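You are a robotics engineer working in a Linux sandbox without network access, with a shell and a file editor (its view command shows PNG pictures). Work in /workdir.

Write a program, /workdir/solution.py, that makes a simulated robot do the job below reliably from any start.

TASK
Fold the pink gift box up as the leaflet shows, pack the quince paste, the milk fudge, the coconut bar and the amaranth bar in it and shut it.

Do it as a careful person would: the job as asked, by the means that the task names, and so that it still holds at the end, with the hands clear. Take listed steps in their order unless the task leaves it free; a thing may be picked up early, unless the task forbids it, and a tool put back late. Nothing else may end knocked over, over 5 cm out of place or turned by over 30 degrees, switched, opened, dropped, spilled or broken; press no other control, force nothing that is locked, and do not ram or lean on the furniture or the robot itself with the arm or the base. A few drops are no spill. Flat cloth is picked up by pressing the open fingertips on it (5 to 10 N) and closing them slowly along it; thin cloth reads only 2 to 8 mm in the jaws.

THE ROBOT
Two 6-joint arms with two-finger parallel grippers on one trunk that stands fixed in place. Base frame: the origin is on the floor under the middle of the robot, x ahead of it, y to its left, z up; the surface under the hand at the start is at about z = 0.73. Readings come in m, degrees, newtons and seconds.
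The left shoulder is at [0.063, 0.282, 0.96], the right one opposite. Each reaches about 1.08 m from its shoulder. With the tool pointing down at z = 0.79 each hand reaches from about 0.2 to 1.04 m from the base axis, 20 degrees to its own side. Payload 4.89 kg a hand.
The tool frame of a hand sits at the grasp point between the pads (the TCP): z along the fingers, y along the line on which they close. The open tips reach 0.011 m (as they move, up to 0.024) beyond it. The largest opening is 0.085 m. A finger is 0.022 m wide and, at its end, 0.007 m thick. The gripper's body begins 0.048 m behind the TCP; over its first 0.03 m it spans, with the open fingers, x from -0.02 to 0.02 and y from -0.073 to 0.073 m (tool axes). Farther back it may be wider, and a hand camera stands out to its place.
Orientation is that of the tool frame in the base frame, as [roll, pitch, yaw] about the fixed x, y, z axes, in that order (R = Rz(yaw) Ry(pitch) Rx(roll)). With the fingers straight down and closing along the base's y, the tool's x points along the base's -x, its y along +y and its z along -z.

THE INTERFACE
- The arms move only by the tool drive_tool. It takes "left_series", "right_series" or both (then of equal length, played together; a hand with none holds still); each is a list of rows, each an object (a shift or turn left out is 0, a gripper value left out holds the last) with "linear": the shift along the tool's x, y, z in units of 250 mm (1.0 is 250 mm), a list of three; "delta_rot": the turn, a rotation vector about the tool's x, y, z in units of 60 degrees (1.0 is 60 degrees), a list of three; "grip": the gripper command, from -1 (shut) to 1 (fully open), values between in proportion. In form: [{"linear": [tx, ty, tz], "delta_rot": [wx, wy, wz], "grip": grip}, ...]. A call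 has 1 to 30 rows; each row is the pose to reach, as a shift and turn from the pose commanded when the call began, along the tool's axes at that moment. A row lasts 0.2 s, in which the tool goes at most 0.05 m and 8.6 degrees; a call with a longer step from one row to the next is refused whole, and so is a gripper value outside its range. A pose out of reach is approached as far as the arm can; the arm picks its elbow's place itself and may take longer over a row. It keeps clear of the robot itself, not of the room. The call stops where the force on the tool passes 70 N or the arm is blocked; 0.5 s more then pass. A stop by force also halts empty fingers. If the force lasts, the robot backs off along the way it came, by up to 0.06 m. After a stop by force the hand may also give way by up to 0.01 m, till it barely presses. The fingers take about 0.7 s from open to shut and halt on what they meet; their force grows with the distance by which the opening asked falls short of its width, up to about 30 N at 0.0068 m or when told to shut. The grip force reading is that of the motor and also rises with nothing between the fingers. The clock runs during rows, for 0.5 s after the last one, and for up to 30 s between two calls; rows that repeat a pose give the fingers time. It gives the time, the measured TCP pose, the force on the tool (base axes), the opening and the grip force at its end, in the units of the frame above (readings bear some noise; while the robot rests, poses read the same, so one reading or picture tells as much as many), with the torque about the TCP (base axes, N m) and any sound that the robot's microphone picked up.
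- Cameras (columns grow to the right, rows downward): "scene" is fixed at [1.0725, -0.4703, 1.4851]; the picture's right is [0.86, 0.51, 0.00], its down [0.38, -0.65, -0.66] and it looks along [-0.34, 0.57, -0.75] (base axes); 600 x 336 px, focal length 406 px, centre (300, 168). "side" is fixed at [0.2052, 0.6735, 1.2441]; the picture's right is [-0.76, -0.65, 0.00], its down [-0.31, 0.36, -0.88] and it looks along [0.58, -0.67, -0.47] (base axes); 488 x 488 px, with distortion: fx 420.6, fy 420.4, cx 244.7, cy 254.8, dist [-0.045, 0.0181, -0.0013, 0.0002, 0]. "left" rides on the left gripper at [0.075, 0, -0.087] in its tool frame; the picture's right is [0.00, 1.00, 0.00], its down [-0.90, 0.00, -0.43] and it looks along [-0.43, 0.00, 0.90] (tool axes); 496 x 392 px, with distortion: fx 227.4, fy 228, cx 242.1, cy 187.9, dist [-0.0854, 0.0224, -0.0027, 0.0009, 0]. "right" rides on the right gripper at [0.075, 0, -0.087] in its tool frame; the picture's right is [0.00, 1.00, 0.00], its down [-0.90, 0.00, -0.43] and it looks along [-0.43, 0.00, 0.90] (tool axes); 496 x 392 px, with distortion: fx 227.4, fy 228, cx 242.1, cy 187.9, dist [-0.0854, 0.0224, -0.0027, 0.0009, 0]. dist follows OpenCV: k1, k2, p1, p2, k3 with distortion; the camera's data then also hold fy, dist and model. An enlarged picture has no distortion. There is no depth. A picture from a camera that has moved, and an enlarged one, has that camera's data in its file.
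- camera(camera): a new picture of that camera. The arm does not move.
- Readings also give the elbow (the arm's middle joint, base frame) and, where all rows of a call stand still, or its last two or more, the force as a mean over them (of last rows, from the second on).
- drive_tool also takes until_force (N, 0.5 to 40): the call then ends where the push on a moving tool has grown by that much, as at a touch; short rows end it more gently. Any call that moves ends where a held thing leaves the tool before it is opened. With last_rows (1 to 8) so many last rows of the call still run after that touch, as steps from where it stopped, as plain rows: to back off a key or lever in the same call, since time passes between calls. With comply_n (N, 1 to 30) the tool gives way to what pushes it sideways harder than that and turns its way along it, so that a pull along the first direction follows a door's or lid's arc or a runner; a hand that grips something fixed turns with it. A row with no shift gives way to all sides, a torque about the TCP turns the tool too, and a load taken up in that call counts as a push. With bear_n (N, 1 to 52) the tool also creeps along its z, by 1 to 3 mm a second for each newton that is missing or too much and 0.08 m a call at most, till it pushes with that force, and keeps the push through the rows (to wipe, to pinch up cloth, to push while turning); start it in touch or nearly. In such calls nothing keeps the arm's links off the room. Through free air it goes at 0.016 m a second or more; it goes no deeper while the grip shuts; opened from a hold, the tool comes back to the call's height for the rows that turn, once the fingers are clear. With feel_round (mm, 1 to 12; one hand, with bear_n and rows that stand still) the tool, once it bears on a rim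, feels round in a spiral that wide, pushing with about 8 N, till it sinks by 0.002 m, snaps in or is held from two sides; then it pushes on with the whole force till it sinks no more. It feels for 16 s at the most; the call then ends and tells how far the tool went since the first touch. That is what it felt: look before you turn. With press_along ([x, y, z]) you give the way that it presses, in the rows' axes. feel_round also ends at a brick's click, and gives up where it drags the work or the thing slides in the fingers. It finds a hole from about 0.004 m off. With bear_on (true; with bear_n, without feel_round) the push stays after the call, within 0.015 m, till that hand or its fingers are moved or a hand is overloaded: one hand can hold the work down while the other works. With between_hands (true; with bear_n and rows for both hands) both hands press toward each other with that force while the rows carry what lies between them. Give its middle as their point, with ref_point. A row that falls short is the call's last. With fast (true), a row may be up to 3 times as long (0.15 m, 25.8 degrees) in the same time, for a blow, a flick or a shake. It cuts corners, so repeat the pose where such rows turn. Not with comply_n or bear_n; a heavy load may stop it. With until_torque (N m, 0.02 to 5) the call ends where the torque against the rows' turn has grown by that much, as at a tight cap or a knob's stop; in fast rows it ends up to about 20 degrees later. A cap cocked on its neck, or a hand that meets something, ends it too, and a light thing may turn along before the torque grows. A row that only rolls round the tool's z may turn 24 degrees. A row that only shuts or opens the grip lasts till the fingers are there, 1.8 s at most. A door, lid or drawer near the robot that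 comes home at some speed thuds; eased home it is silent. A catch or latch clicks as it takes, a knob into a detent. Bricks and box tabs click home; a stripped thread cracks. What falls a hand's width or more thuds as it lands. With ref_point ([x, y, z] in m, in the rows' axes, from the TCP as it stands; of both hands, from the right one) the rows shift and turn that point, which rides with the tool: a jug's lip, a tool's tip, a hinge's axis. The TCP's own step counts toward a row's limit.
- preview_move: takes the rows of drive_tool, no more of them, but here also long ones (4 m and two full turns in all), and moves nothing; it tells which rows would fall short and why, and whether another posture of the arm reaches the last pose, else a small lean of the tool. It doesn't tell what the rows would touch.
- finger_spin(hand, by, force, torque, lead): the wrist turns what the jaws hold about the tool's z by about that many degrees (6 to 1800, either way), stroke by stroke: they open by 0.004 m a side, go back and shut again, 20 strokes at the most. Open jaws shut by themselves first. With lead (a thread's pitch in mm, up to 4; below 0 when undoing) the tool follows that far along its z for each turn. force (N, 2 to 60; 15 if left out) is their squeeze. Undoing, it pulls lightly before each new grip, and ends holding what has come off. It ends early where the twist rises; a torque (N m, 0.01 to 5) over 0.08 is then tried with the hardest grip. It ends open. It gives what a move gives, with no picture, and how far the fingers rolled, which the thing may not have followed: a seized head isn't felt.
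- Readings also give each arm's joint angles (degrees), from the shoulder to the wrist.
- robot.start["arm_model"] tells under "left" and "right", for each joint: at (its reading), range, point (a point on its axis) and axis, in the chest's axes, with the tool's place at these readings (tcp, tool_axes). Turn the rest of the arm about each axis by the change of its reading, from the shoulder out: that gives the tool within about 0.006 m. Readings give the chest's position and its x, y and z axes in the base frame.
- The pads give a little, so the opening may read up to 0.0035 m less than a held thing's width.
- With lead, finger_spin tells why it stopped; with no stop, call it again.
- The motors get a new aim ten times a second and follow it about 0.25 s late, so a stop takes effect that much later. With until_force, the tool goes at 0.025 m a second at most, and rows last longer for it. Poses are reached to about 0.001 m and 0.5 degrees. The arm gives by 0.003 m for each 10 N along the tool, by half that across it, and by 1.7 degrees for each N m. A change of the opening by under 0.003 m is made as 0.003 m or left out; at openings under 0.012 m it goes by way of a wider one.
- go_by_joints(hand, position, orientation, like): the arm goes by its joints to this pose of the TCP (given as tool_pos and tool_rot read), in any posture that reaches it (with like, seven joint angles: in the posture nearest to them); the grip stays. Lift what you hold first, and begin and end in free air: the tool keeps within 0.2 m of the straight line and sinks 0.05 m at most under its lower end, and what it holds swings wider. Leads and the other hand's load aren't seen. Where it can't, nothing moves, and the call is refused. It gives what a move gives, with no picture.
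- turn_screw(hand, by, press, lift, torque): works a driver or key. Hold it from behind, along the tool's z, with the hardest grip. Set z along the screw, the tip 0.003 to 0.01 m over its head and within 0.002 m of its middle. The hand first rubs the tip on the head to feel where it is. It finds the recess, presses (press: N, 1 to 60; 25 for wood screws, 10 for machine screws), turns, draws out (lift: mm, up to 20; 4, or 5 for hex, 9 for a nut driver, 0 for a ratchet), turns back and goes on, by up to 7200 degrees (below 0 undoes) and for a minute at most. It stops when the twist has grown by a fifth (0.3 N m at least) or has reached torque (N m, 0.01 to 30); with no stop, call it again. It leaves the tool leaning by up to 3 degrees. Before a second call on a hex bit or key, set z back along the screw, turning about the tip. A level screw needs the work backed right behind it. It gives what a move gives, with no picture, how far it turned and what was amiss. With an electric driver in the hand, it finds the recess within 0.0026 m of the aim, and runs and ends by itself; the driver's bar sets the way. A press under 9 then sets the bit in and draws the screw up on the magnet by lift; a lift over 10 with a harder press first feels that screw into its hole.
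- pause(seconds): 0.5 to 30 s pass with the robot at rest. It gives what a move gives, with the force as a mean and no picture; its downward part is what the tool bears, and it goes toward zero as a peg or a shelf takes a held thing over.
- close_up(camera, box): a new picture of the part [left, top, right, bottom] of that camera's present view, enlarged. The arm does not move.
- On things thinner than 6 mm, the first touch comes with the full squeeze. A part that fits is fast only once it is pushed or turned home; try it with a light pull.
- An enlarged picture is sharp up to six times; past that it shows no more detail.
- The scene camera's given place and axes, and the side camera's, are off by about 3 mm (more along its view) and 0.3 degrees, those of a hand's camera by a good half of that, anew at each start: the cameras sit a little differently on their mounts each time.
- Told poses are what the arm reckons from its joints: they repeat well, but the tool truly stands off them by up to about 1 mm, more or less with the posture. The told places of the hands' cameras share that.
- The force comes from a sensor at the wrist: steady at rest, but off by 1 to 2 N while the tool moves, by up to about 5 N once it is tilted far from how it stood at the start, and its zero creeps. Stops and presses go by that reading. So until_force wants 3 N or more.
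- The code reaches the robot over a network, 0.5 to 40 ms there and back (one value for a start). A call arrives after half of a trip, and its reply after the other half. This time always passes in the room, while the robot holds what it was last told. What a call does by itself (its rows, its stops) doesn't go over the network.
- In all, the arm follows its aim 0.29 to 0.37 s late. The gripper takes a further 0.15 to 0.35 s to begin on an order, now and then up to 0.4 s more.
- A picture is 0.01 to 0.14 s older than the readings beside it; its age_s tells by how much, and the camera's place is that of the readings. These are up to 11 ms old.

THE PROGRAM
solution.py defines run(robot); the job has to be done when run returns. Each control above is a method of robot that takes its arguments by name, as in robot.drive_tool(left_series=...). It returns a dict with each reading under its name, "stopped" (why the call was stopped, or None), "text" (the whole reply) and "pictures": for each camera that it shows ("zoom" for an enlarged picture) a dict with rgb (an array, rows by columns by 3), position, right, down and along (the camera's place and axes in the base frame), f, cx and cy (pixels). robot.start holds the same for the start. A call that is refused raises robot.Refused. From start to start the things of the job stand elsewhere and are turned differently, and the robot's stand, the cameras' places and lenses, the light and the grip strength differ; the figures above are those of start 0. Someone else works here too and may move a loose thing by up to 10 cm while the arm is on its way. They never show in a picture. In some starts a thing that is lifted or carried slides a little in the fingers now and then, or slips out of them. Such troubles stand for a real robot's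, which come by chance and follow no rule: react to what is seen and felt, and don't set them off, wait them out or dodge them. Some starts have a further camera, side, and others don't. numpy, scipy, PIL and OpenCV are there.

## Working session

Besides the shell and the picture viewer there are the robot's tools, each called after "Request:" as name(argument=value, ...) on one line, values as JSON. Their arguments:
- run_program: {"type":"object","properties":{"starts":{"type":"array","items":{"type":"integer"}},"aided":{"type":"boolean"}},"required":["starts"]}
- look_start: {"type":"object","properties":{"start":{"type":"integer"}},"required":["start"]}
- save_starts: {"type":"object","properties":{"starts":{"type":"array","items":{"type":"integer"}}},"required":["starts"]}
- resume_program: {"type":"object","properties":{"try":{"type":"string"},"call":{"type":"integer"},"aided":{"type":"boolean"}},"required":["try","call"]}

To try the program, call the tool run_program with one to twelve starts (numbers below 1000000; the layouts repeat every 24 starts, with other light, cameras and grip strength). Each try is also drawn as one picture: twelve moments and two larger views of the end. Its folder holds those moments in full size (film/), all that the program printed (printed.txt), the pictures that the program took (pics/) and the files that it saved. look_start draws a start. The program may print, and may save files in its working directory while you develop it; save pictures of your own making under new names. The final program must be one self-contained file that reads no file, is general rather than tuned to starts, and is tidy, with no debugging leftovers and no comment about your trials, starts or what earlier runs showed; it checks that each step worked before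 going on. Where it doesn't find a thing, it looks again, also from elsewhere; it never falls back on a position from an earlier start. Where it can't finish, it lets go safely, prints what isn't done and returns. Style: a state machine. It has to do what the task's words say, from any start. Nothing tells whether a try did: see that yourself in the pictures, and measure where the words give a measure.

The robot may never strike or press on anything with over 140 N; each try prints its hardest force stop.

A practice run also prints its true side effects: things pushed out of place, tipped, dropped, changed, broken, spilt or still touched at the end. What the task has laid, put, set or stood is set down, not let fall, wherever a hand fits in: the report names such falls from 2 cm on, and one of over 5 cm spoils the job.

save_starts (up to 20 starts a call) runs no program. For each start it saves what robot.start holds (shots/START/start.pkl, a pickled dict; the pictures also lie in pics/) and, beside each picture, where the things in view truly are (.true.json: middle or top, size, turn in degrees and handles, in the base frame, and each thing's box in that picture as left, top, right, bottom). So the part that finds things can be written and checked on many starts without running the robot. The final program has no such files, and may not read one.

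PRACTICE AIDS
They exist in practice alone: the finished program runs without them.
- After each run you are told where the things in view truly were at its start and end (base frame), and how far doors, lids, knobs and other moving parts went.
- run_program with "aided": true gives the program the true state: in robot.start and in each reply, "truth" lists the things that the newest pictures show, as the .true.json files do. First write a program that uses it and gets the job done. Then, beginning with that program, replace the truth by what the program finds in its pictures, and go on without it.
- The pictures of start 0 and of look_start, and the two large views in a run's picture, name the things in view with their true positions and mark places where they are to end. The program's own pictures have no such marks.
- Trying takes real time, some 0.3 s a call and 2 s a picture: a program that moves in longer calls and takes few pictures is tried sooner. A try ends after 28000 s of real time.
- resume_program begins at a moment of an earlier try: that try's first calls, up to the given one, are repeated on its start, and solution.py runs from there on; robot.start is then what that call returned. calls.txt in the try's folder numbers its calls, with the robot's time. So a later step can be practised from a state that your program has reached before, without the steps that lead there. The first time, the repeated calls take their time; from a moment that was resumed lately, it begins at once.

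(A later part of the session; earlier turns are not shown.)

Request:
run_program(starts=[0,1,2,3,12,17], aided=true)

```text
start 0: the program ran to its end; ended at 451 s after 277 calls; force stops 0; side effects: sweet quince is still touched; picture: runs/045_start0/film.png
truly, at the start (base frame, m): pink gift box middle [0.776, 0.06, 0.731], turned -116.0 degrees; quince paste middle [0.706, 0.416, 0.739], turned 152.0 degrees; pink gift box inside top [0.78, 0.058, 0.732], turned -116.0 degrees; milk fudge middle [0.698, -0.152, 0.739], turned 58.0 degrees; coconut bar middle [0.772, -0.17, 0.739], turned -116.0 degrees; amaranth bar middle [0.952, 0.301, 0.739], turned -13.0 degrees; pink gift box left front ear middle [0.752, 0.19, 0.731], turned to -0.0 degrees (shut 90.0, open 0.0); brass wing nut middle [0.84, 0.497, 0.83], turned -90.0 degrees; pink gift box left inner wall middle [0.849, 0.212, 0.731], turned to 0.0 degrees (shut 90.0, open 0.0); pink gift box left wall top middle [0.837, 0.187, 0.731], turned to 0.0 degrees (shut 90.0, open 0.0); pink gift box left outer wall middle [0.825, 0.161, 0.731], turned to 0.0 degrees (shut 90.0, open 0.0); pink gift box front wall middle [0.705, 0.095, 0.731], turned to 0.0 degrees (shut 90.0, open 0.0); mill bridge middle [0.84, 0.561, 0.819], turned -90.0 degrees; new grinding disc middle [0.92, 0.421, 0.742], turned -90.0 degrees; pink gift box left back ear middle [0.892, 0.122, 0.731], turned to 0.0 degrees (shut 90.0, open 0.0); pink gift box right inner wall middle [0.703, -0.091, 0.731], turned to -0.0 degrees (shut 90.0, open 0.0)
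truly, at the end (base frame, m): pink gift box middle [0.684, 0.081, 0.731], turned -90.0 degrees; quince paste middle [0.684, 0.156, 0.806], turned 90.0 degrees; pink gift box inside top [0.688, 0.081, 0.732], turned -90.0 degrees; milk fudge middle [0.668, -0.197, 0.739], turned 5.0 degrees; coconut bar middle [0.77, -0.196, 0.739], turned -175.0 degrees; amaranth bar middle [0.812, 0.324, 0.739], turned 85.0 degrees; pink gift box left wall top middle [0.684, 0.164, 0.783], turned to 90.7 degrees (shut 90.0, open 0.0); pink gift box left lid wing middle [0.738, 0.177, 0.837], turned to 0.0 degrees (shut 90.0, open 0.0); pink gift box left inner wall middle [0.684, 0.162, 0.757], turned to 89.5 degrees (shut 90.0, open 0.0); pink gift box left outer wall middle [0.684, 0.167, 0.757], turned to 89.5 degrees (shut 90.0, open 0.0); pink gift box left front ear middle [0.654, 0.164, 0.755], turned to 89.5 degrees (shut 90.0, open 0.0); pink gift box left back ear middle [0.715, 0.164, 0.756], turned to 89.5 degrees (shut 90.0, open 0.0); pink gift box lid middle [0.738, 0.08, 0.835], turned to 0.8 degrees (shut 90.0, open 0.0); pink gift box front wall middle [0.631, 0.081, 0.757], turned to 90.2 degrees (shut 90.0, open 0.0); pink gift box back wall middle [0.738, 0.08, 0.757], turned to 89.4 degrees (shut 90.0, open 0.0); pink gift box tuck flap middle [0.737, 0.08, 0.911], turned to 1.0 degrees (shut 90.0, open 0.0)
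truly, parts that move: pink gift box left front ear turns from 90 (shut) to 0 (open) degrees: -0 at the start, -27.7 to 160.1 on the way, 89.5 at the end; pink gift box left inner wall turns from 90 (shut) to 0 (open) degrees: 0 at the start, 0 to 105.7 on the way, 89.5 at the end; pink gift box left wall top turns from 90 (shut) to 0 (open) degrees: 0 at the start, -0.1 to 102.7 on the way, 90.7 at the end; pink gift box left outer wall turns from 90 (shut) to 0 (open) degrees: 0 at the start, 0 to 90.5 on the way, 89.5 at the end; pink gift box front wall turns from 90 (shut) to 0 (open) degrees: 0 at the start, 0 to 149.2 on the way, 90.2 at the end; pink gift box left back ear turns from 90 (shut) to 0 (open) degrees: 0 at the start, -28.7 to 151.9 on the way, 89.5 at the end; pink gift box right inner wall turns from 90 (shut) to 0 (open) degrees: -0 at the start, -0 to 104.7 on the way, 90.2 at the end; pink gift box right back ear turns from 90 (shut) to 0 (open) degrees: 0 at the start, -28.7 to 150.4 on the way, 89.5 at the end

start 1: the program ran to its end; ended at 87 s after 69 calls; force stops 0; side effects: none; picture: runs/045_start1/film.png
truly, at the start (base frame, m): pink gift box middle [0.737, 0.099, 0.731], turned -124.0 degrees; quince paste middle [0.712, 0.44, 0.739], turned 75.0 degrees; pink gift box inside top [0.74, 0.097, 0.732], turned -124.0 degrees; milk fudge middle [0.975, -0.126, 0.739], turned -92.0 degrees; coconut bar middle [0.758, -0.179, 0.739], turned -55.0 degrees; amaranth bar middle [0.991, 0.227, 0.739], turned 178.0 degrees; pink gift box right inner wall middle [0.642, -0.04, 0.731], turned to 0.0 degrees (shut 90.0, open 0.0); pink gift box right wall top middle [0.658, -0.017, 0.731], turned to 0.0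 degrees (shut 90.0, open 0.0); pink gift box right outer wall middle [0.674, 0.006, 0.731], turned to -0.0 degrees (shut 90.0, open 0.0); pink gift box left front ear middle [0.732, 0.231, 0.731], turned to -0.0 degrees (shut 90.0, open 0.0); pink gift box front wall middle [0.671, 0.143, 0.731], turned to 0.0 degrees (shut 90.0, open 0.0); pink gift box right front ear middle [0.612, 0.054, 0.731], turned to -0.0 degrees (shut 90.0, open 0.0); pink gift box right back ear middle [0.741, -0.033, 0.731], turned to 0.0 degrees (shut 90.0, open 0.0); pink gift box left outer wall middle [0.8, 0.191, 0.731], turned to -0.0 degrees (shut 90.0, open 0.0); pink gift box right lid wing middle [0.814, -0.071, 0.731], turned to 0.0 degrees (shut 90.0, open 0.0); brass wing nut middle [0.84, 0.497, 0.83], turned -90.0 degrees
truly, at the end (base frame, m): pink gift box middle [0.737, 0.099, 0.731], turned -124.0 degrees; quince paste middle [0.712, 0.44, 0.739], turned 75.0 degrees; pink gift box inside top [0.74, 0.097, 0.732], turned -124.0 degrees; milk fudge middle [0.906, -0.156, 0.739], turned -90.0 degrees; coconut bar middle [0.813, -0.156, 0.739], turned 0.0 degrees; amaranth bar middle [0.99, 0.226, 0.739], turned 180.0 degrees; pink gift box left inner wall middle [0.831, 0.238, 0.731], turned to 0.0 degrees (shut 90.0, open 0.0); pink gift box left back ear middle [0.861, 0.143, 0.731], turned to 0.0 degrees (shut 90.0, open 0.0); pink gift box left wall top middle [0.816, 0.215, 0.731], turned to 0.0 degrees (shut 90.0, open 0.0); pink gift box left lid wing middle [0.923, 0.089, 0.731], turned to 0.0 degrees (shut 90.0, open 0.0); pink gift box left outer wall middle [0.8, 0.191, 0.731], turned to -0.0 degrees (shut 90.0, open 0.0); new grinding disc middle [0.92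, 0.421, 0.742], turned -90.0 degrees; pink gift box left front ear middle [0.732, 0.231, 0.731], turned to -0.0 degrees (shut 90.0, open 0.0); gift box leaflet middle [1.173, 0.1, 0.863], turned -89.0 degrees; pink gift box right inner wall middle [0.642, -0.04, 0.731], turned to 0.0 degrees (shut 90.0, open 0.0); pink gift box back wall middle [0.803, 0.054, 0.731], turned to -0.0 degrees (shut 90.0, open 0.0)
truly, parts that move: pink gift box right inner wall turns from 90 (shut) to 0 (open) degrees: 0 at the start, 0 to 0 on the way, 0 at the end; pink gift box right wall top turns from 90 (shut) to 0 (open) degrees: 0 at the start, 0 to 0 on the way, 0 at the end; pink gift box right outer wall turns from 90 (shut) to 0 (open) degrees: -0 at the start, -0 to -0 on the way, -0 at the end; pink gift box left front ear turns from 90 (shut) to 0 (open) degrees: -0 at the start, -0 to -0 on the way, -0 at the end; pink gift box front wall turns from 90 (shut) to 0 (open) degrees: 0 at the start, 0 to 0 on the way, 0 at the end; pink gift box right front ear turns from 90 (shut) to 0 (open) degrees: -0 at the start, -0 to -0 on the way, -0 at the end; pink gift box right back ear turns from 90 (shut) to 0 (open) degrees: 0 at the start, 0 to 0 on the way, 0 at the end; pink gift box left outer wall turns from 90 (shut) to 0 (open) degrees: -0 at the start, -0 to -0 on the way, -0 at the end

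start 2: the program ran to its end; ended at 441 s after 266 calls; force stops 0; side effects: sweet quince is still touched; sweets box left inner is still touched; picture: runs/045_start2/film.png
truly, at the start (base frame, m): pink gift box middle [0.726, 0.099, 0.731], turned -85.0 degrees; quince paste middle [0.64, 0.437, 0.739], turned -162.0 degrees; pink gift box inside top [0.73, 0.1, 0.732], turned -85.0 degrees; milk fudge middle [0.842, -0.101, 0.739], turned 135.0 degrees; coconut bar middle [0.682, -0.167, 0.739], turned -63.0 degrees; amaranth bar middle [0.825, 0.292, 0.739], turned -125.0 degrees; pink gift box right front ear middle [0.657, -0.013, 0.731], turned to -0.0 degrees (shut 90.0, open 0.0); pink gift box right inner wall middle [0.739, -0.068, 0.731], turned to 0.0 degrees (shut 90.0, open 0.0); pink gift box right wall top middle [0.737, -0.041, 0.731], turned to 0.0 degrees (shut 90.0, open 0.0); pink gift box right outer wall middle [0.735, -0.012, 0.731], turned to -0.0 degrees (shut 90.0, open 0.0); pink gift box front wall middle [0.647, 0.093, 0.731], turned to 0.0 degrees (shut 90.0, open 0.0); pink gift box left front ear middle [0.64, 0.199, 0.731], turned to -0.0 degrees (shut 90.0, open 0.0); pink gift box right back ear middle [0.812, -0.001, 0.731], turned to 0.0 degrees (shut 90.0, open 0.0); pink gift box left inner wall middle [0.713, 0.267, 0.731], turned to 0.0 degrees (shut 90.0, open 0.0); pink gift box left wall top middle [0.715, 0.239, 0.731], turned to 0.0 degrees (shut 90.0, open 0.0); pink gift box left outer wall middle [0.717, 0.211, 0.731], turned to -0.0 degrees (shut 90.0, open 0.0)
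truly, at the end (base frame, m): pink gift box middle [0.678, -0.066, 0.731], turned -82.0 degrees; quince paste middle [0.659, 0.112, 0.757], turned -90.0 degrees; pink gift box inside top [0.682, -0.066, 0.732], turned -82.0 degrees; milk fudge middle [0.842, -0.128, 0.739], turned 175.0 degrees; coconut bar middle [0.68, -0.198, 0.739], turned 0.0 degrees; amaranth bar middle [0.786, 0.354, 0.739], turned -90.0 degrees; pink gift box left inner wall middle [0.659, 0.068, 0.761], turned to 8.4 degrees (shut 90.0, open 0.0); pink gift box left wall top middle [0.659, 0.071, 0.733], turned to 86.6 degrees (shut 90.0, open 0.0); pink gift box left outer wall middle [0.663, 0.045, 0.731], turned to -0.0 degrees (shut 90.0, open 0.0); pink gift box left back ear middle [0.699, 0.022, 0.758], turned to 86.8 degrees (shut 90.0, open 0.0); pink gift box left front ear middle [0.636, 0.013, 0.756], turned to 88.7 degrees (shut 90.0, open 0.0); pink gift box left lid wing middle [0.728, 0.038, 0.837], turned to 0.0 degrees (shut 90.0, open 0.0); pink gift box right wall top middle [0.689, -0.149, 0.784], turned to 73.3 degrees (shut 90.0, open 0.0); pink gift box right front ear middle [0.658, -0.153, 0.756], turned to 89.5 degrees (shut 90.0, open 0.0); pink gift box front wall middle [0.624, -0.073, 0.757], turned to 88.8 degrees (shut 90.0, open 0.0); pink gift box back wall middle [0.733, -0.059, 0.757], turned to 84.0 degrees (shut 90.0, open 0.0)
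truly, parts that move: pink gift box right front ear turns from 90 (shut) to 0 (open) degrees: -0 at the start, -37.2 to 160.1 on the way, 89.5 at the end; pink gift box right inner wall turns from 90 (shut) to 0 (open) degrees: 0 at the start, 0 to 107.3 on the way, 105 at the end; pink gift box right wall top turns from 90 (shut) to 0 (open) degrees: 0 at the start, -0.1 to 90.6 on the way, 73.3 at the end; pink gift box right outer wall turns from 90 (shut) to 0 (open) degrees: -0 at the start, -0 to 90.5 on the way, 89.6 at the end; pink gift box front wall turns from 90 (shut) to 0 (open) degrees: 0 at the start, 0 to 152.1 on the way, 88.8 at the end; pink gift box left front ear turns from 90 (shut) to 0 (open) degrees: -0 at the start, -37.2 to 160.5 on the way, 88.7 at the end; pink gift box right back ear turns from 90 (shut) to 0 (open) degrees: 0 at the start, -30 to 147.8 on the way, 89.4 at the end; pink gift box left inner wall turns from 90 (shut) to 0 (open) degrees: 0 at the start, -0.3 to 14.9 on the way, 8.4 at the end

start 3: the program ran to its end; ended at 312 s after 236 calls; force stops 0; side effects: none; picture: runs/045_start3/film.png
truly, at the start (base frame, m): pink gift box middle [0.699, -0.019, 0.731], turned -123.0 degrees; quince paste middle [0.63, 0.257, 0.739], turned -114.0 degrees; pink gift box inside top [0.702, -0.021, 0.732], turned -123.0 degrees; milk fudge middle [0.847, -0.208, 0.741], turned 121.0 degrees; coconut bar middle [0.697, -0.297, 0.739], turned -145.0 degrees; amaranth bar middle [0.713, 0.277, 0.739], turned -76.0 degrees; brass wing nut middle [0.74, 0.397, 0.83], turned -90.0 degrees; pink gift box right back ear middle [0.706, -0.151, 0.731], turned to 0.0 degrees (shut 90.0, open 0.0);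 pink gift box right inner wall middle [0.607, -0.16, 0.731], turned to -0.0 degrees (shut 90.0, open 0.0); pink gift box right lid wing middle [0.78, -0.187, 0.731], turned to 0.0 degrees (shut 90.0, open 0.0); pink gift box right wall top middle [0.623, -0.137, 0.731], turned to -0.0 degrees (shut 90.0, open 0.0); mill bridge middle [0.74, 0.461, 0.819], turned -90.0 degrees; pink gift box right outer wall middle [0.638, -0.113, 0.731], turned to 0.0 degrees (shut 90.0, open 0.0); brass wing nut middle [0.74, 0.525, 0.83], turned -90.0 degrees; pink gift box right front ear middle [0.576, -0.066, 0.731], turned to 0.0 degrees (shut 90.0, open 0.0); pink gift box back wall middle [0.766, -0.063, 0.731], turned to -0.0 degrees (shut 90.0, open 0.0)
truly, at the end (base frame, m): pink gift box middle [0.699, -0.019, 0.731], turned -123.0 degrees; quince paste middle [0.63, 0.257, 0.739], turned -114.0 degrees; pink gift box inside top [0.702, -0.021, 0.732], turned -123.0 degrees; milk fudge middle [0.847, -0.208, 0.741], turned 121.0 degrees; coconut bar middle [0.697, -0.297, 0.739], turned -145.0 degrees; amaranth bar middle [0.713, 0.277, 0.739], turned -76.0 degrees; pink gift box right lid wing middle [0.78, -0.187, 0.731], turned to 0.0 degrees (shut 90.0, open 0.0); pink gift box tuck flap middle [0.894, -0.146, 0.731], turned to -0.0 degrees (shut 90.0, open 0.0); pink gift box lid middle [0.831, -0.105, 0.731], turned to -0.0 degrees (shut 90.0, open 0.0); pink gift box right back ear middle [0.706, -0.151, 0.731], turned to 0.0 degrees (shut 90.0, open 0.0); pink gift box back wall middle [0.766, -0.063, 0.731], turned to -0.0 degrees (shut 90.0, open 0.0); gift box leaflet middle [1.05, -0.098, 0.863], turned -91.0 degrees; pink gift box left lid wing middle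 [0.886, -0.025, 0.731], turned to 0.0 degrees (shut 90.0, open 0.0); brass wing nut middle [0.74, 0.397, 0.83], turned -90.0 degrees; pink gift box right outer wall middle [0.638, -0.113, 0.731], turned to 0.0 degrees (shut 90.0, open 0.0); pink gift box left front ear middle [0.692, 0.113, 0.731], turned to -0.0 degrees (shut 90.0, open 0.0)
truly, parts that move: pink gift box right back ear turns from 90 (shut) to 0 (open) degrees: 0 at the start, 0 to 0 on the way, 0 at the end; pink gift box right inner wall turns from 90 (shut) to 0 (open) degrees: -0 at the start, -0 to -0 on the way, -0 at the end; pink gift box right lid wing turns from 90 (shut) to 0 (open) degrees: 0 at the start, 0 to 0 on the way, 0 at the end; pink gift box right wall top turns from 90 (shut) to 0 (open) degrees: -0 at the start, -0 to -0 on the way, -0 at the end; pink gift box right outer wall turns from 90 (shut) to 0 (open) degrees: 0 at the start, 0 to 0 on the way, 0 at the end; pink gift box right front ear turns from 90 (shut) to 0 (open) degrees: 0 at the start, 0 to 0 on the way, 0 at the end; pink gift box back wall turns from 90 (shut) to 0 (open) degrees: -0 at the start, -0 to -0 on the way, -0 at the end; pink gift box left outer wall turns from 90 (shut) to 0 (open) degrees: -0 at the start, -0 to -0 on the way, -0 at the end

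start 12: the program ran to its end; ended at 60 s after 50 calls; force stops 0; side effects: milk fudge was let fall 3 cm into its place; picture: runs/045_start12/film.png
truly, at the start (base frame, m): pink gift box middle [0.721, 0.05, 0.731], turned -53.0 degrees; quince paste middle [0.822, 0.201, 0.741], turned 76.0 degrees; pink gift box inside top [0.724, 0.053, 0.732], turned -53.0 degrees; milk fudge middle [0.802, -0.273, 0.739], turned -148.0 degrees; coconut bar middle [0.641, -0.238, 0.739], turned -169.0 degrees; amaranth bar middle [0.659, 0.338, 0.739], turned -87.0 degrees; pink gift box left inner wall middle [0.62, 0.185, 0.731], turned to -0.0 degrees (shut 90.0, open 0.0); pink gift box left wall top middle [0.637, 0.163, 0.731], turned to -0.0 degrees (shut 90.0, open 0.0); pink gift box left outer wall middle [0.654, 0.14, 0.731], turned to 0.0 degrees (shut 90.0, open 0.0); brass wing nut middle [0.79, 0.397, 0.83], turned -90.0 degrees; pink gift box left front ear middle [0.594, 0.089, 0.731], turned to -0.0 degrees (shut 90.0, open 0.0); pink gift box left back ear middle [0.719, 0.182, 0.731], turned to 0.0 degrees (shut 90.0, open 0.0); mill bridge middle [0.79, 0.461, 0.819], turned -90.0 degrees; pink gift box left lid wing middle [0.791, 0.223, 0.731], turned to 0.0 degrees (shut 90.0, open 0.0); pink gift box right front ear middle [0.722, -0.082, 0.731], turned to -0.0 degrees (shut 90.0, open 0.0); pink gift box front wall middle [0.657, 0.003, 0.731], turned to -0.0 degrees (shut 90.0, open 0.0)
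truly, at the end (base frame, m): pink gift box middle [0.721, 0.05, 0.731], turned -53.0 degrees; quince paste middle [0.734, 0.278, 0.739], turned 85.0 degrees; pink gift box inside top [0.724, 0.053, 0.732], turned -53.0 degrees; milk fudge middle [0.8, -0.289, 0.739], turned -172.0 degrees; coconut bar middle [0.641, -0.238, 0.739], turned -169.0 degrees; amaranth bar middle [0.659, 0.338, 0.739], turned -87.0 degrees; pink gift box left inner wall middle [0.62, 0.185, 0.731], turned to -0.0 degrees (shut 90.0, open 0.0); pink gift box right inner wall middle [0.821, -0.084, 0.731], turned to -0.0 degrees (shut 90.0, open 0.0); pink gift box left wall top middle [0.637, 0.163, 0.731], turned to -0.0 degrees (shut 90.0, open 0.0); pink gift box right front ear middle [0.722, -0.082, 0.731], turned to -0.0 degrees (shut 90.0, open 0.0); pink gift box right wall top middle [0.805, -0.062, 0.731], turned to -0.0 degrees (shut 90.0, open 0.0); pink gift box left outer wall middle [0.654, 0.14, 0.731], turned to 0.0 degrees (shut 90.0, open 0.0); pink gift box left back ear middle [0.719, 0.182, 0.731], turned to 0.0 degrees (shut 90.0, open 0.0); brass wing nut middle [0.79, 0.397, 0.83], turned -90.0 degrees; pink gift box right outer wall middle [0.788, -0.039, 0.731], turned to -0.0 degrees (shut 90.0, open 0.0); pink gift box left front ear middle [0.594, 0.089, 0.731], turned to 0.0 degrees (shut 90.0, open 0.0)
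truly, parts that move: pink gift box left inner wall turns from 90 (shut) to 0 (open) degrees: -0 at the start, -0 to -0 on the way, -0 at the end; pink gift box left wall top turns from 90 (shut) to 0 (open) degrees: -0 at the start, -0 to -0 on the way, -0 at the end; pink gift box left outer wall turns from 90 (shut) to 0 (open) degrees: 0 at the start, 0 to 0 on the way, 0 at the end; pink gift box left front ear turns from 90 (shut) to 0 (open) degrees: -0 at the start, -0 to -0 on the way, 0 at the end; pink gift box left back ear turns from 90 (shut) to 0 (open) degrees: 0 at the start, 0 to 0 on the way, 0 at the end; pink gift box left lid wing turns from 90 (shut) to 0 (open) degrees: 0 at the start, 0 to 0 on the way, 0 at the end; pink gift box right front ear turns from 90 (shut) to 0 (open) degrees: -0 at the start, -0 to -0 on the way, -0 at the end; pink gift box front wall turns from 90 (shut) to 0 (open) degrees: -0 at the start, -0 to -0 on the way, -0 at the end

start 17: the program ran to its end; ended at 449 s after 284 calls; force stops 0; side effects: none; picture: runs/045_start17/film.png
truly, at the start (base frame, m): pink gift box middle [0.683, 0.07, 0.731], turned -73.0 degrees; quince paste middle [0.619, 0.22, 0.741], turned 143.0 degrees; pink gift box inside top [0.687, 0.071, 0.732], turned -73.0 degrees; milk fudge middle [0.68, -0.213, 0.739], turned 40.0 degrees; coconut bar middle [0.88, -0.169, 0.739], turned 116.0 degrees; amaranth bar middle [0.762, 0.316, 0.739], turned -148.0 degrees; pink gift box left inner wall middle [0.634, 0.231, 0.731], turned to 0.0 degrees (shut 90.0, open 0.0); brass wing nut middle [0.79, 0.447, 0.83], turned -90.0 degrees; pink gift box left wall top middle [0.642, 0.205, 0.731], turned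 to 0.0 degrees (shut 90.0, open 0.0); pink gift box left outer wall middle [0.65, 0.177, 0.731], turned to -0.0 degrees (shut 90.0, open 0.0); pink gift box left back ear middle [0.727, 0.195, 0.731], turned to 0.0 degrees (shut 90.0, open 0.0); pink gift box left front ear middle [0.577, 0.15, 0.731], turned to -0.0 degrees (shut 90.0, open 0.0); mill bridge middle [0.79, 0.511, 0.819], turned -90.0 degrees; pink gift box left lid wing middle [0.808, 0.209, 0.731], turned to 0.0 degrees (shut 90.0, open 0.0); pink gift box back wall middle [0.759, 0.093, 0.731], turned to -0.0 degrees (shut 90.0, open 0.0); new grinding disc middle [0.87, 0.371, 0.742], turned -90.0 degrees
truly, at the end (base frame, m): pink gift box middle [0.638, 0.031, 0.731], turned -90.0 degrees; quince paste middle [0.658, 0.372, 0.739], turned 170.0 degrees; pink gift box inside top [0.642, 0.031, 0.732], turned -90.0 degrees; milk fudge middle [0.698, -0.245, 0.739], turned 5.0 degrees; coconut bar middle [0.88, -0.169, 0.739], turned 116.0 degrees; amaranth bar middle [0.762, 0.316, 0.739], turned -148.0 degrees; pink gift box left inner wall middle [0.637, 0.17, 0.785], turned to -0.3 degrees (shut 90.0, open 0.0); brass wing nut middle [0.79, 0.447, 0.83], turned -90.0 degrees; pink gift box left wall top middle [0.637, 0.163, 0.758], turned to 48.6 degrees (shut 90.0, open 0.0); pink gift box left outer wall middle [0.638, 0.14, 0.743], turned to 28.1 degrees (shut 90.0, open 0.0); mill bridge middle [0.79, 0.511, 0.819], turned -90.0 degrees; pink gift box right wall top middle [0.639, -0.087, 0.774], turned to 47.2 degrees (shut 90.0, open 0.0); new grinding disc middle [0.87, 0.371, 0.742], turned -90.0 degrees; pink gift box left lid wing middle [0.703, 0.128, 0.837], turned to 0.0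 degrees (shut 90.0, open 0.0); pink gift box left back ear middle [0.671, 0.115, 0.758], turned to 89.1 degrees (shut 90.0, open 0.0); pink gift box left front ear middle [0.606, 0.115, 0.756], turned to 89.3 degrees (shut 90.0, open 0.0)
truly, parts that move: pink gift box left inner wall turns from 90 (shut) to 0 (open) degrees: 0 at the start, -0.5 to 14 on the way, -0.3 at the end; pink gift box left wall top turns from 90 (shut) to 0 (open) degrees: 0 at the start, -0.1 to 105.6 on the way, 48.6 at the end; pink gift box left outer wall turns from 90 (shut) to 0 (open) degrees: -0 at the start, -0 to 60.8 on the way, 28.1 at the end; pink gift box left back ear turns from 90 (shut) to 0 (open) degrees: 0 at the start, -28.8 to 153.4 on the way, 89.1 at the end; pink gift box left front ear turns from 90 (shut) to 0 (open) degrees: -0 at the start, -29.3 to 161 on the way, 89.3 at the end; pink gift box left lid wing turns from 90 (shut) to 0 (open) degrees: 0 at the start, 0 to 0 on the way, 0 at the end; pink gift box back wall turns from 90 (shut) to 0 (open) degrees: -0 at the start, -0.7 to 150.4 on the way, 83 at the end; pink gift box right outer wall turns from 90 (shut) to 0 (open) degrees: -0 at the start, -0 to 90.5 on the way, 51.3 at the end
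```

```bash
cd /workdir; for s in 0 2 17; do echo "=== $s"; cut -c1-230 runs/045_start$s/log.txt; done
```

```text
=== 0
[0s #2] SURVEY  | T box 776,60,-116
agreement 0.57
inspect 0.86 {'left': array([ 0.49, -0.81,  4.25, -0.02,  0.03,  0.06]), 'right': array([ 2.5 , -1.27,  0.62,  0.07,  0.08,  0.04])}
   site [640.16  80.  ] -90.11 -1 qui[708. 416.]0.55e2 mil[ 698. -152.]0.58e0 coc[ 774. -170.]0.79e2 ama[954. 300.]0.38e2
[14s #17] PARK box 775.0,59.8,-115.9 | T box 776,60,-116
   pick 28 milk fudge right 58.00 6 (array([ 699., -152.]), -123) w=56.4 F=2.2 | T ([0.698, -0.152, 0.739], 58.0) [ 0.54 -0.84  9.  ]
[36s #32] SURVEY box 775.0,59.8,-115.9 | T box 776,60,-116
agreement 0.91
   site [640.16  80.  ] -90.11 -1 qui[708. 416.]0.55e2 mil[ 668. -198.]0.63e1 coc[ 774. -170.]0.82e2 ama[954. 298.]0.38e4
[41s #37] PARK box 775.4,59.1,-115.9 | T box 776,61,-116
   pick 48 coconut bar right 58.00 6 (array([ 773., -170.]), -117) w=58.1 F=8.7 | T ([0.772, -0.17, 0.739], -116.0) [ 0.45 -0.89  9.  ]
[62s #52] SURVEY box 775.4,59.1,-115.9 | T box 776,61,-116
agreement 0.92
   site [640.16  80.  ] -90.11 -1 qui[708. 416.]0.55e2 mil[ 668. -198.]0.63e1 coc[ 770. -196.]0.83e0 ama[956. 300.]0.37e4
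[67s #57] PARK box 775.4,59.0,-115.9 | T box 776,61,-116
   pick 66 amaranth bar left 58.00 30 None w=82.5 F=0.1 | T ([0.962, 0.207, 0.739], -13.0) None
[82s #66] SURVEY box 775.4,59.0,-115.9 | T box 776,61,-116
agreement 0.91
   site [640.16  80.  ] -90.11 -1 qui[708. 416.]0.56e2 mil[ 668. -198.]0.63e1 coc[ 770. -198.]0.82e2 ama[964. 204.]0.39e4
[87s #71] PARK box 775.4,59.0,-116.0 | T box 776,61,-116
   pick 82 amaranth bar left 34.00 18 (array([968., 205.]), -105) w=32.3 F=7.6 | T ([0.962, 0.207, 0.739], -13.0) [-0.38 -6.31  9.  ]
[112s #86] SURVEY box 775.4,59.0,-116.0 | T box 776,61,-116
agreement 0.90
   site [640.16  80.  ] -90.11 -1 qui[708. 416.]0.55e2 mil[ 668. -198.]0.63e1 coc[ 770. -196.]0.81e0 ama[814. 322.]0.43e3
[116s #91] DRAG box 775.7,59.0,-116.0 | T box 776,61,-116
hover 0.64 [-1.13 -0.59  0.  ] -0.03
   drag 0.43 0.41 to [640.16  80.   730.  ] -90.11
[136s #101] SURVEY box 775.7,59.0,-116.0 | T box 776,61,-116
agreement 0.86
   site [640.16  80.  ] -90.11 -1 qui[708. 416.]0.56e2 mil[ 668. -198.]0.63e1 coc[ 770. -196.]0.83e0 ama[814. 324.]0.43e2
[140s #106] DRAG box 660.9,81.2,-94.7 | T box 661,83,-95
hover 0.61 [-0.87  0.04  0.  ] -0.01
   drag 0.39 0.33 to [640.16  80.   730.  ] -90.11
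[158s #116] SURVEY box 660.9,81.2,-94.7 | T box 661,83,-95
agreement 0.86
inspect 0.89 {'left': array([ 0.01, -0.75,  4.61,  0.01,  0.16, -0.01]), 'right': array([ 1.68, -0.85,  1.44,  0.15,  0.26,  0.01])}
   site [640.16  80.  ] -90.11 -1 qui[708. 418.]0.54e3 mil[ 668. -198.]0.62e1 coc[ 770. -196.]0.82e0 ama[814. 324.]0.43e2
[174s #131] DRAG box 644.1,81.3,-90.9 | T box 644,82,-91
hover 0.62 [0.04 0.72 0.  ] -0.01
   drag 0.51 0.14 to [640.16  80.   730.  ] -90.11
[191s #141] SURVEY box 644.1,81.3,-90.9 | T box 644,82,-91
agreement 0.91
inspect 0.89 {'left': array([-0.37, -0.74,  4.43,  0.02,  0.24, -0.04]), 'right': array([ 2.21, -0.22,  1.  ,  0.24,  0.21, -0.07])}
   site [640.16  80.  ] -90.11 -1 qui[706. 416.]0.54e0 mil[ 668. -196.]0.62e1 coc[ 770. -196.]0.82e0 ama[814. 324.]0.43e2
[206s #156] BACK_WALL box 641.0,80.4,-90.1 | T box 641,81,-90
   exam 170 640.3,79.1,-90.5 bw=80 l=-3 0.57 | T box 640,80,-90 bw=83 l=-16 rbe=-13
[241s #170] FRONT_WALL box 641.0,80.4,-90.1 | T box 640,80,-90 bw=83
   exam 180 643.5,79.2,-90.5 fw=87 0.48 | T box 642,80,-91 bw=83 fw=87 l=-16 rbe=-13 rfe=-12
[274s #184] EARS box 641.0,80.4,-90.1 | T box 642,80,-91 bw=83
   exam 187 645.5,81.1,-91.3  0.33 | T box 642,81,-90 bw=82 fw=90 l=-16 lbe=-13 lfe=-12 rfe=-12
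   exam 198 644.0,81.4,-90.9 rfe=90 rbe=90 0.26 | T box 642,81,-90 bw=76 fw=90 l=-16 lbe=-13 lfe=-12 rbe=87 rfe=92
   exam 205 644.6,80.2,-89.0  0.36 | T box 641,81,-90 bw=76 fw=90 l=-16 lfe=-12 rbe=87 rfe=92
   exam 216 644.2,80.0,-88.9 lfe=90 lbe=90 0.41 | T box 641,81,-90 bw=76 fw=90 l=-16 lbe=88 lfe=93 rbe=87 rfe=92
[350s #216] SIDE_WALLS box 641.0,80.4,-90.1 | T box 641,81,-90 bw=76
   exam 224 641.1,80.2,-90.1 bw=87 l=2 0.68 | T box 641,81,-90 bw=87 fw=90 l=1 lfe=93 rbe=87 rfe=92
   ! 228 side_walls/wrap_side_wall stopped in row 14 (left hand): the held thing left the tool; the commanded pose is now the measured one
thickness 6.30
   ! 234 press_side_wall/bear  heard: click, click
clicked True
   exam 238 639.5,81.2,-90.2 low=87 lwt=90 liw=90 0.61 | T box 641,81,-90 bw=87 fw=90 l=1 lfe=90 liw=90 rbe=87 rfe=92
   exam 245 640.9,81.2,-89.8 bw=86 l=3 0.72 | T box 642,81,-90 bw=87 fw=90 l=1 lbe=89 lfe=90 liw=90 low=90 lwt=91 rfe=92
thickness 6.30
   ! 254 press_side_wall/bear  heard: click, click
clicked True
   exam 258 640.0,80.9,-89.8 row=88 rwt=90 riw=90 0.54 | T box 641,81,-90 bw=89 fw=90 lbe=90 lfe=90 liw=90 low=90 lwt=91 rfe=90
[426s #258] SLIDE box 641.0,80.4,-90.1 | T box 641,81,-90 bw=89
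   exam 264 685.5,80.3,-88.9 l=7 0.74 | T box 684,81,-90 lbe=90 liw=90 low=90 lwt=91 rfe=90 row=90 rwt=89 tf=1
[436s #265] PACK box 684.0,80.3,-90.1 | T box 684,81,-90 bw=89
   pick 276 quince paste left 58.00 20 (array([707., 417.]), -27) w=52.5 F=2.5 | T ([0.706, 0.416, 0.739], 152.0) [-0.44 -1.34  9.  ]
   ! 277 set_in_box/carry stopped in row 14 (left hand): the held thing left the tool; the commanded pose is now the measured one
ox(self.arms, grip, box, row)
    ~~~~~~~~~~^^^^^^^^^^^^^^^^^^^^^^^^^^^
  File "solution.py", line 1009, in set_in_box
    carry(arms, grip, [grip.at(30), over(way * 220, -10, 45), over(way * 160, -15, 80),
    ~~~~~^^^^^^^^^^^^^^^^^^^^^^^^^^^^^^^^^^^^^^^^^^^^^^^^^^^^^^^^^^^^^^^^^^^^^^^^^^^^^^
                       over(SLOT_X, row - 15, 82, 6), over(SLOT_X, row, 50, 11)])
                       ^^^^^^^^^^^^^^^^^^^^^^^^^^^^^^^^^^^^^^^^^^^^^^^^^^^^^^^^^^
  File "solution.py", line 989, in carry
    arms.fly({grip.hand: way}, carrying=True, **options)
    ~~~~~~~~^^^^^^^^^^^^^^^^^^^^^^^^^^^^^^^^^^^^^^^^^^^^
  File "solution.py", line 145, in fly
    self.move(ways, **options)
    ~~~~~~~~~^^^^^^^^^^^^^^^^^
  File "solution.py", line 137, in move
    raise Slip(stopped)
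<run_path>.Slip: stopped in row 14 (left hand): the held thing left the tool; the commanded pose is now the measured one

[451s #277] end
=== 2
[0s #2] SURVEY  | T box 726,99,-85
agreement 0.71
inspect 0.92 {'left': array([-0.55,  0.44,  4.25,  0.16, -0.08,  0.11]), 'right': array([ 1.43, -0.96,  0.37,  0.11,  0.03,  0.22])}
   site [592.  80.] -90.00 -1 qui[642. 438.]0.54e2 mil[ 844. -100.]0.56e2 coc[ 684. -166.]0.88e2 ama[828. 292.]0.42e3
[15s #17] PARK box 726.2,99.3,-85.5 | T box 726,99,-85
   pick 28 milk fudge right 58.00 6 (array([ 842., -100.]), -45) w=56.4 F=2.1 | T ([0.842, -0.101, 0.739], 135.0) [ 0.71 -0.71  9.  ]
[37s #32] SURVEY box 726.2,99.3,-85.5 | T box 726,99,-85
agreement 0.97
   site [592.  80.] -90.00 -1 qui[642. 438.]0.53e2 mil[ 844. -126.]0.56e3 coc[ 682. -166.]0.88e1 ama[828. 292.]0.42e3
[42s #37] PARK box 726.0,99.1,-85.5 | T box 726,99,-85
   pick 48 coconut bar right 34.00 6 (array([ 685., -171.]), -156) w=34.1 F=10.0 | T ([0.682, -0.167, 0.739], -63.0) [ 1.11 -4.87  9.  ]
[65s #52] SURVEY box 726.0,99.1,-85.5 | T box 726,99,-85
agreement 0.97
   site [592.  80.] -90.00 -1 qui[642. 438.]0.52e2 mil[ 844. -126.]0.55e3 coc[ 682. -198.]0.94e2 ama[828. 292.]0.42e3
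[70s #57] PARK box 726.2,99.3,-85.5 | T box 726,99,-85
   pick 68 amaranth bar left 58.00 6 (array([827., 290.]), -126) w=56.7 F=3.5 | T ([0.825, 0.292, 0.739], -125.0) [-0.44 -2.79  9.  ]
[93s #72] SURVEY box 726.2,99.3,-85.5 | T box 726,99,-85
agreement 0.98
   site [592.  80.] -90.00 -1 qui[642. 438.]0.53e2 mil[ 844. -126.]0.56e3 coc[ 682. -198.]0.92e2 ama[788. 354.]0.43e2
[98s #77] DRAG box 726.3,99.0,-85.5 | T box 726,99,-85
hover 0.63 [-0.34  0.37  0.  ] 0.07
   drag 0.64 0.46 to [592.  80. 730.] -90.00
[116s #87] SURVEY box 726.3,99.0,-85.5 | T box 726,99,-85
agreement 0.89
   site [592.  80.] -90.00 -1 qui[642. 440.]0.53e4 mil[ 844. -126.]0.55e3 coc[ 682. -198.]0.94e2 ama[788. 356.]0.43e3
[121s #92] DRAG box 608.8,82.1,-89.2 | T box 609,82,-89
hover 0.60 [0.52 0.65 0.  ] 0.02
   drag 0.54 0.39 to [592.  80. 730.] -90.00
[139s #102] SURVEY box 608.8,82.1,-89.2 | T box 609,82,-89
agreement 0.93
inspect 0.90 {'left': array([-0.5 , -0.22,  4.98,  0.08, -0.1 ,  0.04]), 'right': array([ 1.4 , -1.17,  0.18,  0.04,  0.01,  0.22])}
   site [592.  80.] -90.00 -1 qui[642. 438.]0.53e2 mil[ 844. -128.]0.55e2 coc[ 682. -198.]0.94e2 ama[788. 354.]0.44e2
[154s #117] DRAG box 595.1,80.1,-89.7 | T box 595,80,-90
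hover 0.60 [0.24 0.75 0.  ] 0.04
   drag 0.36 0.35 to [592.  80. 730.] -90.00
[171s #127] SURVEY box 595.1,80.1,-89.7 | T box 595,80,-90
agreement 0.92
inspect 0.90 {'left': array([-0.24, -0.41,  5.01,  0.05, -0.13,  0.01]), 'right': array([ 1.79, -0.78, -0.01,  0.11,  0.01,  0.17])}
   site [592.  80.] -90.00 -1 qui[642. 438.]0.54e2 mil[ 844. -128.]0.55e2 coc[ 682. -198.]0.92e2 ama[788. 354.]0.44e2
[186s #142] BACK_WALL box 593.1,79.9,-89.9 | T box 593,80,-90
   exam 156 592.6,79.1,-90.3 bw=80 l=-3 0.57 | T box 592,80,-90 bw=83 l=-17 rbe=-13
[220s #156] FRONT_WALL box 593.1,79.9,-89.9 | T box 592,80,-90 bw=83
   exam 166 595.9,79.4,-89.9 fw=87 0.45 | T box 593,80,-91 bw=83 fw=88 l=-17 rbe=-13 rfe=-17
[252s #170] EARS box 593.1,79.9,-89.9 | T box 593,80,-91 bw=83
   exam 173 593.4,82.0,-89.4  0.42 | T box 594,81,-90 bw=82 fw=90 l=-17 lbe=-13 lfe=-17 rfe=-17
   exam 184 593.8,81.8,-89.4 rfe=90 rbe=90 0.47 | T box 594,81,-90 bw=74 fw=90 l=-17 lbe=-13 lfe=-17 rbe=86 rfe=94
   exam 191 594.3,79.8,-90.1  0.30 | T box 594,81,-90 bw=74 fw=90 l=-17 lfe=-17 rbe=86 rfe=94
   exam 202 598.3,79.7,-88.6 lfe=90 lbe=90 0.40 | T box 594,81,-90 bw=78 fw=90 l=-17 lbe=88 lfe=93 rbe=86 rfe=94
[330s #202] SIDE_WALLS box 593.1,79.9,-89.9 | T box 594,81,-90 bw=78
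   exam 210 593.9,79.6,-90.2 bw=87 l=4 0.68 | T box 594,81,-90 bw=87 fw=90 l=2 lfe=93 rbe=86 rfe=94
   ! 217 side_walls/wrap_side_wall stopped in row 3 (left hand): the held thing left the tool; the commanded pose is now the measured one
thickness 35.30
clicked False
   ! 222 logged_examine/examine stopped in row 3 (left hand): the held thing left the tool; the commanded pose is now the measured one
   exam 225 600.2,78.3,-92.1 low=88 lwt=90 liw=90 0.38 | T box 600,77,-92 t2 bw=82 fw=87 l=1 lfe=89 rbe=85 rfe=93
   exam 232 592.7,79.5,-89.3 bw=79 l=3 0.69 | T box 593,79,-90 t2 bw=82 fw=88 l=1 lbe=87 lfe=89 low=26 lwt=49 rfe=93
   ! 236 side_walls/wrap_side_wall stopped in row 14 (right hand): the held thing left the tool; the commanded pose is now the measured one
thickness 6.50
clicked False
   exam 246 594.0,79.8,-90.7 row=86 rwt=90 riw=90 0.44 | T box 593,79,-90 t2 bw=84 fw=89 lbe=87 lfe=89 low=26 lwt=49 rfe=90 riw=105
[412s #246] SLIDE box 593.1,79.9,-89.9 | T box 593,79,-90 t2 bw
   exam 252 638.6,79.5,-89.1 l=-0 0.75 | T box 636,80,-89 lbe=87 low=26 lwt=49 rfe=90 row=90 rwt=73 tf=1
[423s #253] PACK box 636.1,80.0,-89.9 | T box 636,80,-89 bw=84
   pick 264 quince paste left 58.00 20 (array([641., 435.]), -159) w=52.4 F=2.2 | T ([0.64, 0.437, 0.739], -162.0) [ 0.22 -2.23  9.  ]
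   ! 266 set_in_box/carry stopped in row 3 (left hand): the held thing left the tool; the commanded pose is now the measured one
 ~~~~~~~~^^^^^^^
  File "solution.py", line 1333, in work
    state = getattr(self, state.name.lower())()
  File "solution.py", line 1423, in wrapper
    r=f()
  File "solution.py", line 1298, in pack
    set_in_box(self.arms, grip, box, row)
    ~~~~~~~~~~^^^^^^^^^^^^^^^^^^^^^^^^^^^
  File "solution.py", line 1011, in set_in_box
    carry(arms, grip, [over(SLOT_X, row, 15.8, 11)], stride=14)
    ~~~~~^^^^^^^^^^^^^^^^^^^^^^^^^^^^^^^^^^^^^^^^^^^^^^^^^^^^^^
  File "solution.py", line 989, in carry
    arms.fly({grip.hand: way}, carrying=True, **options)
    ~~~~~~~~^^^^^^^^^^^^^^^^^^^^^^^^^^^^^^^^^^^^^^^^^^^^
  File "solution.py", line 145, in fly
    self.move(ways, **options)
    ~~~~~~~~~^^^^^^^^^^^^^^^^^
  File "solution.py", line 137, in move
    raise Slip(stopped)
<run_path>.Slip: stopped in row 3 (left hand): the held thing left the tool; the commanded pose is now the measured one

[441s #266] end
=== 17
[0s #2] SURVEY  | T box 683,70,-73
agreement 0.91
inspect 0.90 {'left': array([-2.16, -1.03,  1.93, -0.07,  0.09,  0.17]), 'right': array([-0.01, -1.18,  2.35, -0.07,  0.08, -0.01])}
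   site [592.  30.] -90.00 -1 qui[620. 220.]0.68e1 mil[ 680. -214.]0.59e1 coc[ 882. -170.]0.75e2 ama[762. 316.]0.46e0
[14s #17] PARK box 682.4,69.5,-73.2 | T box 683,70,-73
   pick 29 quince paste left 58.00 6 None w=82.0 F=0.1 | T ([0.619, 0.22, 0.741], 143.0) None
[32s #29] SURVEY box 682.4,69.5,-73.2 | T box 683,70,-73
agreement 0.96
   site [592.  30.] -90.00 -1 qui[620. 218.]0.69e1 mil[ 680. -214.]0.58e1 coc[ 882. -170.]0.74e2 ama[762. 316.]0.46e0
[36s #34] PARK box 682.7,69.2,-73.2 | T box 683,70,-73
   pick 46 quince paste left 58.00 6 (array([622., 220.]), -36) w=51.9 F=2.2 | T ([0.62, 0.219, 0.741], 144.0) [-1.03 -1.98 11.  ]
[58s #50] SURVEY box 682.7,69.2,-73.2 | T box 683,70,-73
agreement 0.97
   site [592.  30.] -90.00 -1 qui[620. 310.]0.67e1 mil[ 680. -214.]0.58e1 coc[ 882. -170.]0.74e2 ama[764. 316.]0.46e2
[62s #55] PARK box 682.6,69.3,-73.3 | T box 683,70,-73
   pick 66 milk fudge right 58.00 6 (array([ 680., -214.]), -141) w=56.4 F=2.8 | T ([0.68, -0.213, 0.739], 40.0) [-0.63 -0.78  9.  ]
[84s #70] SURVEY box 682.6,69.3,-73.3 | T box 683,70,-73
agreement 0.96
   site [592.  30.] -90.00 -1 qui[620. 310.]0.66e1 mil[ 698. -246.]0.58e1 coc[ 882. -170.]0.75e2 ama[764. 316.]0.46e2
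[88s #75] DRAG box 682.6,69.7,-73.3 | T box 683,70,-73
hover 0.59 [0.29 0.26 0.  ] 0.05
   drag 0.48 0.34 to [592.  30. 730.] -90.00
[106s #85] SURVEY box 682.6,69.7,-73.3 | T box 683,70,-73
agreement 0.94
   site [592.  30.] -90.00 -1 qui[620. 310.]0.67e1 mil[ 698. -246.]0.57e1 coc[ 882. -170.]0.74e2 ama[764. 316.]0.46e2
[110s #90] DRAG box 606.7,32.6,-87.1 | T box 607,33,-87
hover 0.61 [0.03 0.39 0.  ] -0.02
   drag 0.41 0.44 to [592.  30. 730.] -90.00
[128s #100] SURVEY box 606.7,32.6,-87.1 | T box 607,33,-87
agreement 0.94
inspect 0.90 {'left': array([-2.44, -1.05,  2.3 , -0.04,  0.14,  0.14]), 'right': array([ 0.38, -0.45,  2.04,  0.01,  0.05, -0.05])}
   site [592.  30.] -90.00 -1 qui[620. 310.]0.65e1 mil[ 698. -246.]0.58e1 coc[ 882. -170.]0.75e2 ama[762. 316.]0.46e0
[142s #115] BACK_WALL box 595.0,30.8,-89.4 | T box 595,31,-89
   exam 129 594.4,30.3,-90.1 bw=82 l=-8 0.59 | T box 595,31,-90 bw=83 l=-16 rbe=-13
[177s #129] FRONT_WALL box 595.0,30.8,-89.4 | T box 595,31,-90 bw=83
   exam 139 596.6,29.9,-89.6 fw=86 0.49 | T box 595,31,-90 bw=83 fw=87 l=-16 rbe=-13 rfe=-13
[207s #143] EARS box 595.0,30.8,-89.4 | T box 595,31,-90 bw=83
   exam 146 597.0,32.3,-89.7  0.26 | T box 596,32,-89 bw=82 fw=90 l=-16 lbe=-13 lfe=-13 rfe=-13
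   exam 157 596.9,32.3,-89.7 rfe=90 rbe=90 0.33 | T box 596,33,-89 bw=77 fw=90 l=-16 lbe=-13 lfe=-13 rbe=87 rfe=92
   exam 164 594.1,30.7,-89.8  0.46 | T box 595,32,-90 bw=77 fw=90 l=-16 lfe=-13 rbe=87 rfe=92
   exam 175 594.4,30.8,-89.8 lfe=90 lbe=90 0.50 | T box 595,32,-90 bw=77 fw=90 l=-16 lbe=90 lfe=94 rbe=87 rfe=92
[284s #175] SIDE_WALLS box 595.0,30.8,-89.4 | T box 595,32,-90 bw=77
   exam 183 594.7,31.2,-89.7 bw=86 l=4 0.86 | T box 596,32,-90 bw=87 fw=90 l=2 lfe=94 rbe=87 rfe=92
   ! 190 side_walls/wrap_side_wall stopped in row 3 (left hand): the held thing left the tool; the commanded pose is now the measured one
thickness 35.10
clicked False
   ! 195 logged_examine/examine stopped in row 3 (left hand): the held thing left the tool; the commanded pose is now the measured one
   exam 198 601.7,32.7,-91.6 low=96 lwt=90 liw=90 0.34 | T box 602,28,-92 t3 bw=82 fw=86 lfe=89 rbe=86 rfe=91
   exam 205 597.4,30.9,-90.3 bw=84 l=-3 0.51 | T box 595,31,-90 t2 bw=82 fw=88 lbe=89 lfe=89 low=28 lwt=48 rfe=91
thickness 6.40
clicked False
   exam 218 598.8,21.3,-90.3 row=94 rwt=90 riw=90 0.38 | T box 595,31,-90 t2 bw=84 fw=88 lbe=89 lfe=89 low=28 lwt=49 rfe=89
[364s #218] SLIDE box 595.0,30.8,-89.4 | T box 595,31,-90 t2 bw
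   exam 224 639.1,31.9,-89.2 l=-2 0.72 | T box 638,31,-90 lbe=89 low=28 lwt=49 rfe=89 riw=61 row=51 rwt=47
[375s #225] PACK box 638.0,31.3,-89.4 | T box 638,31,-90 bw=84
   pick 233 quince paste left 58.00 20 None w=82.5 F=0.1 | T ([0.657, 0.369, 0.739], 172.0) None
[393s #239] PACK box 638.0,31.3,-89.4 | T box 638,31,-90 bw=84
   pick 250 quince paste left 58.00 20 None w=82.5 F=0.1 | T ([0.657, 0.369, 0.739], 172.0) None
[415s #256] PACK box 638.0,31.3,-89.4 | T box 638,31,-90 bw=84
   pick 267 quince paste left 58.00 20 None w=82.5 F=0.0 | T ([0.657, 0.369, 0.739], 171.0) None
[437s #273] PACK box 638.0,31.3,-89.4 | T box 638,31,-90 bw=84
   pick 283 quince paste left 58.00 20 (array([658., 371.]), -9) w=54.7 F=14.7 | T ([0.657, 0.369, 0.739], 171.0) [-0.67 -2.13  9.  ]
   ! 284 set_in_box/carry stopped in row 4 (left hand): the held thing left the tool; the commanded pose is now the measured one
box(self.arms, grip, box, row)
    ~~~~~~~~~~^^^^^^^^^^^^^^^^^^^^^^^^^^^
  File "solution.py", line 1009, in set_in_box
    carry(arms, grip, [grip.at(30), over(way * 220, -10, 45), over(way * 160, -15, 80),
    ~~~~~^^^^^^^^^^^^^^^^^^^^^^^^^^^^^^^^^^^^^^^^^^^^^^^^^^^^^^^^^^^^^^^^^^^^^^^^^^^^^^
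                       over(SLOT_X, row - 15, 82, 6), over(SLOT_X, row, 50, 11)])
                       ^^^^^^^^^^^^^^^^^^^^^^^^^^^^^^^^^^^^^^^^^^^^^^^^^^^^^^^^^^
  File "solution.py", line 989, in carry
    arms.fly({grip.hand: way}, carrying=True, **options)
    ~~~~~~~~^^^^^^^^^^^^^^^^^^^^^^^^^^^^^^^^^^^^^^^^^^^^
  File "solution.py", line 145, in fly
    self.move(ways, **options)
    ~~~~~~~~~^^^^^^^^^^^^^^^^^
  File "solution.py", line 137, in move
    raise Slip(stopped)
<run_path>.Slip: stopped in row 4 (left hand): the held thing left the tool; the commanded pose is now the measured one

[449s #284] end
```

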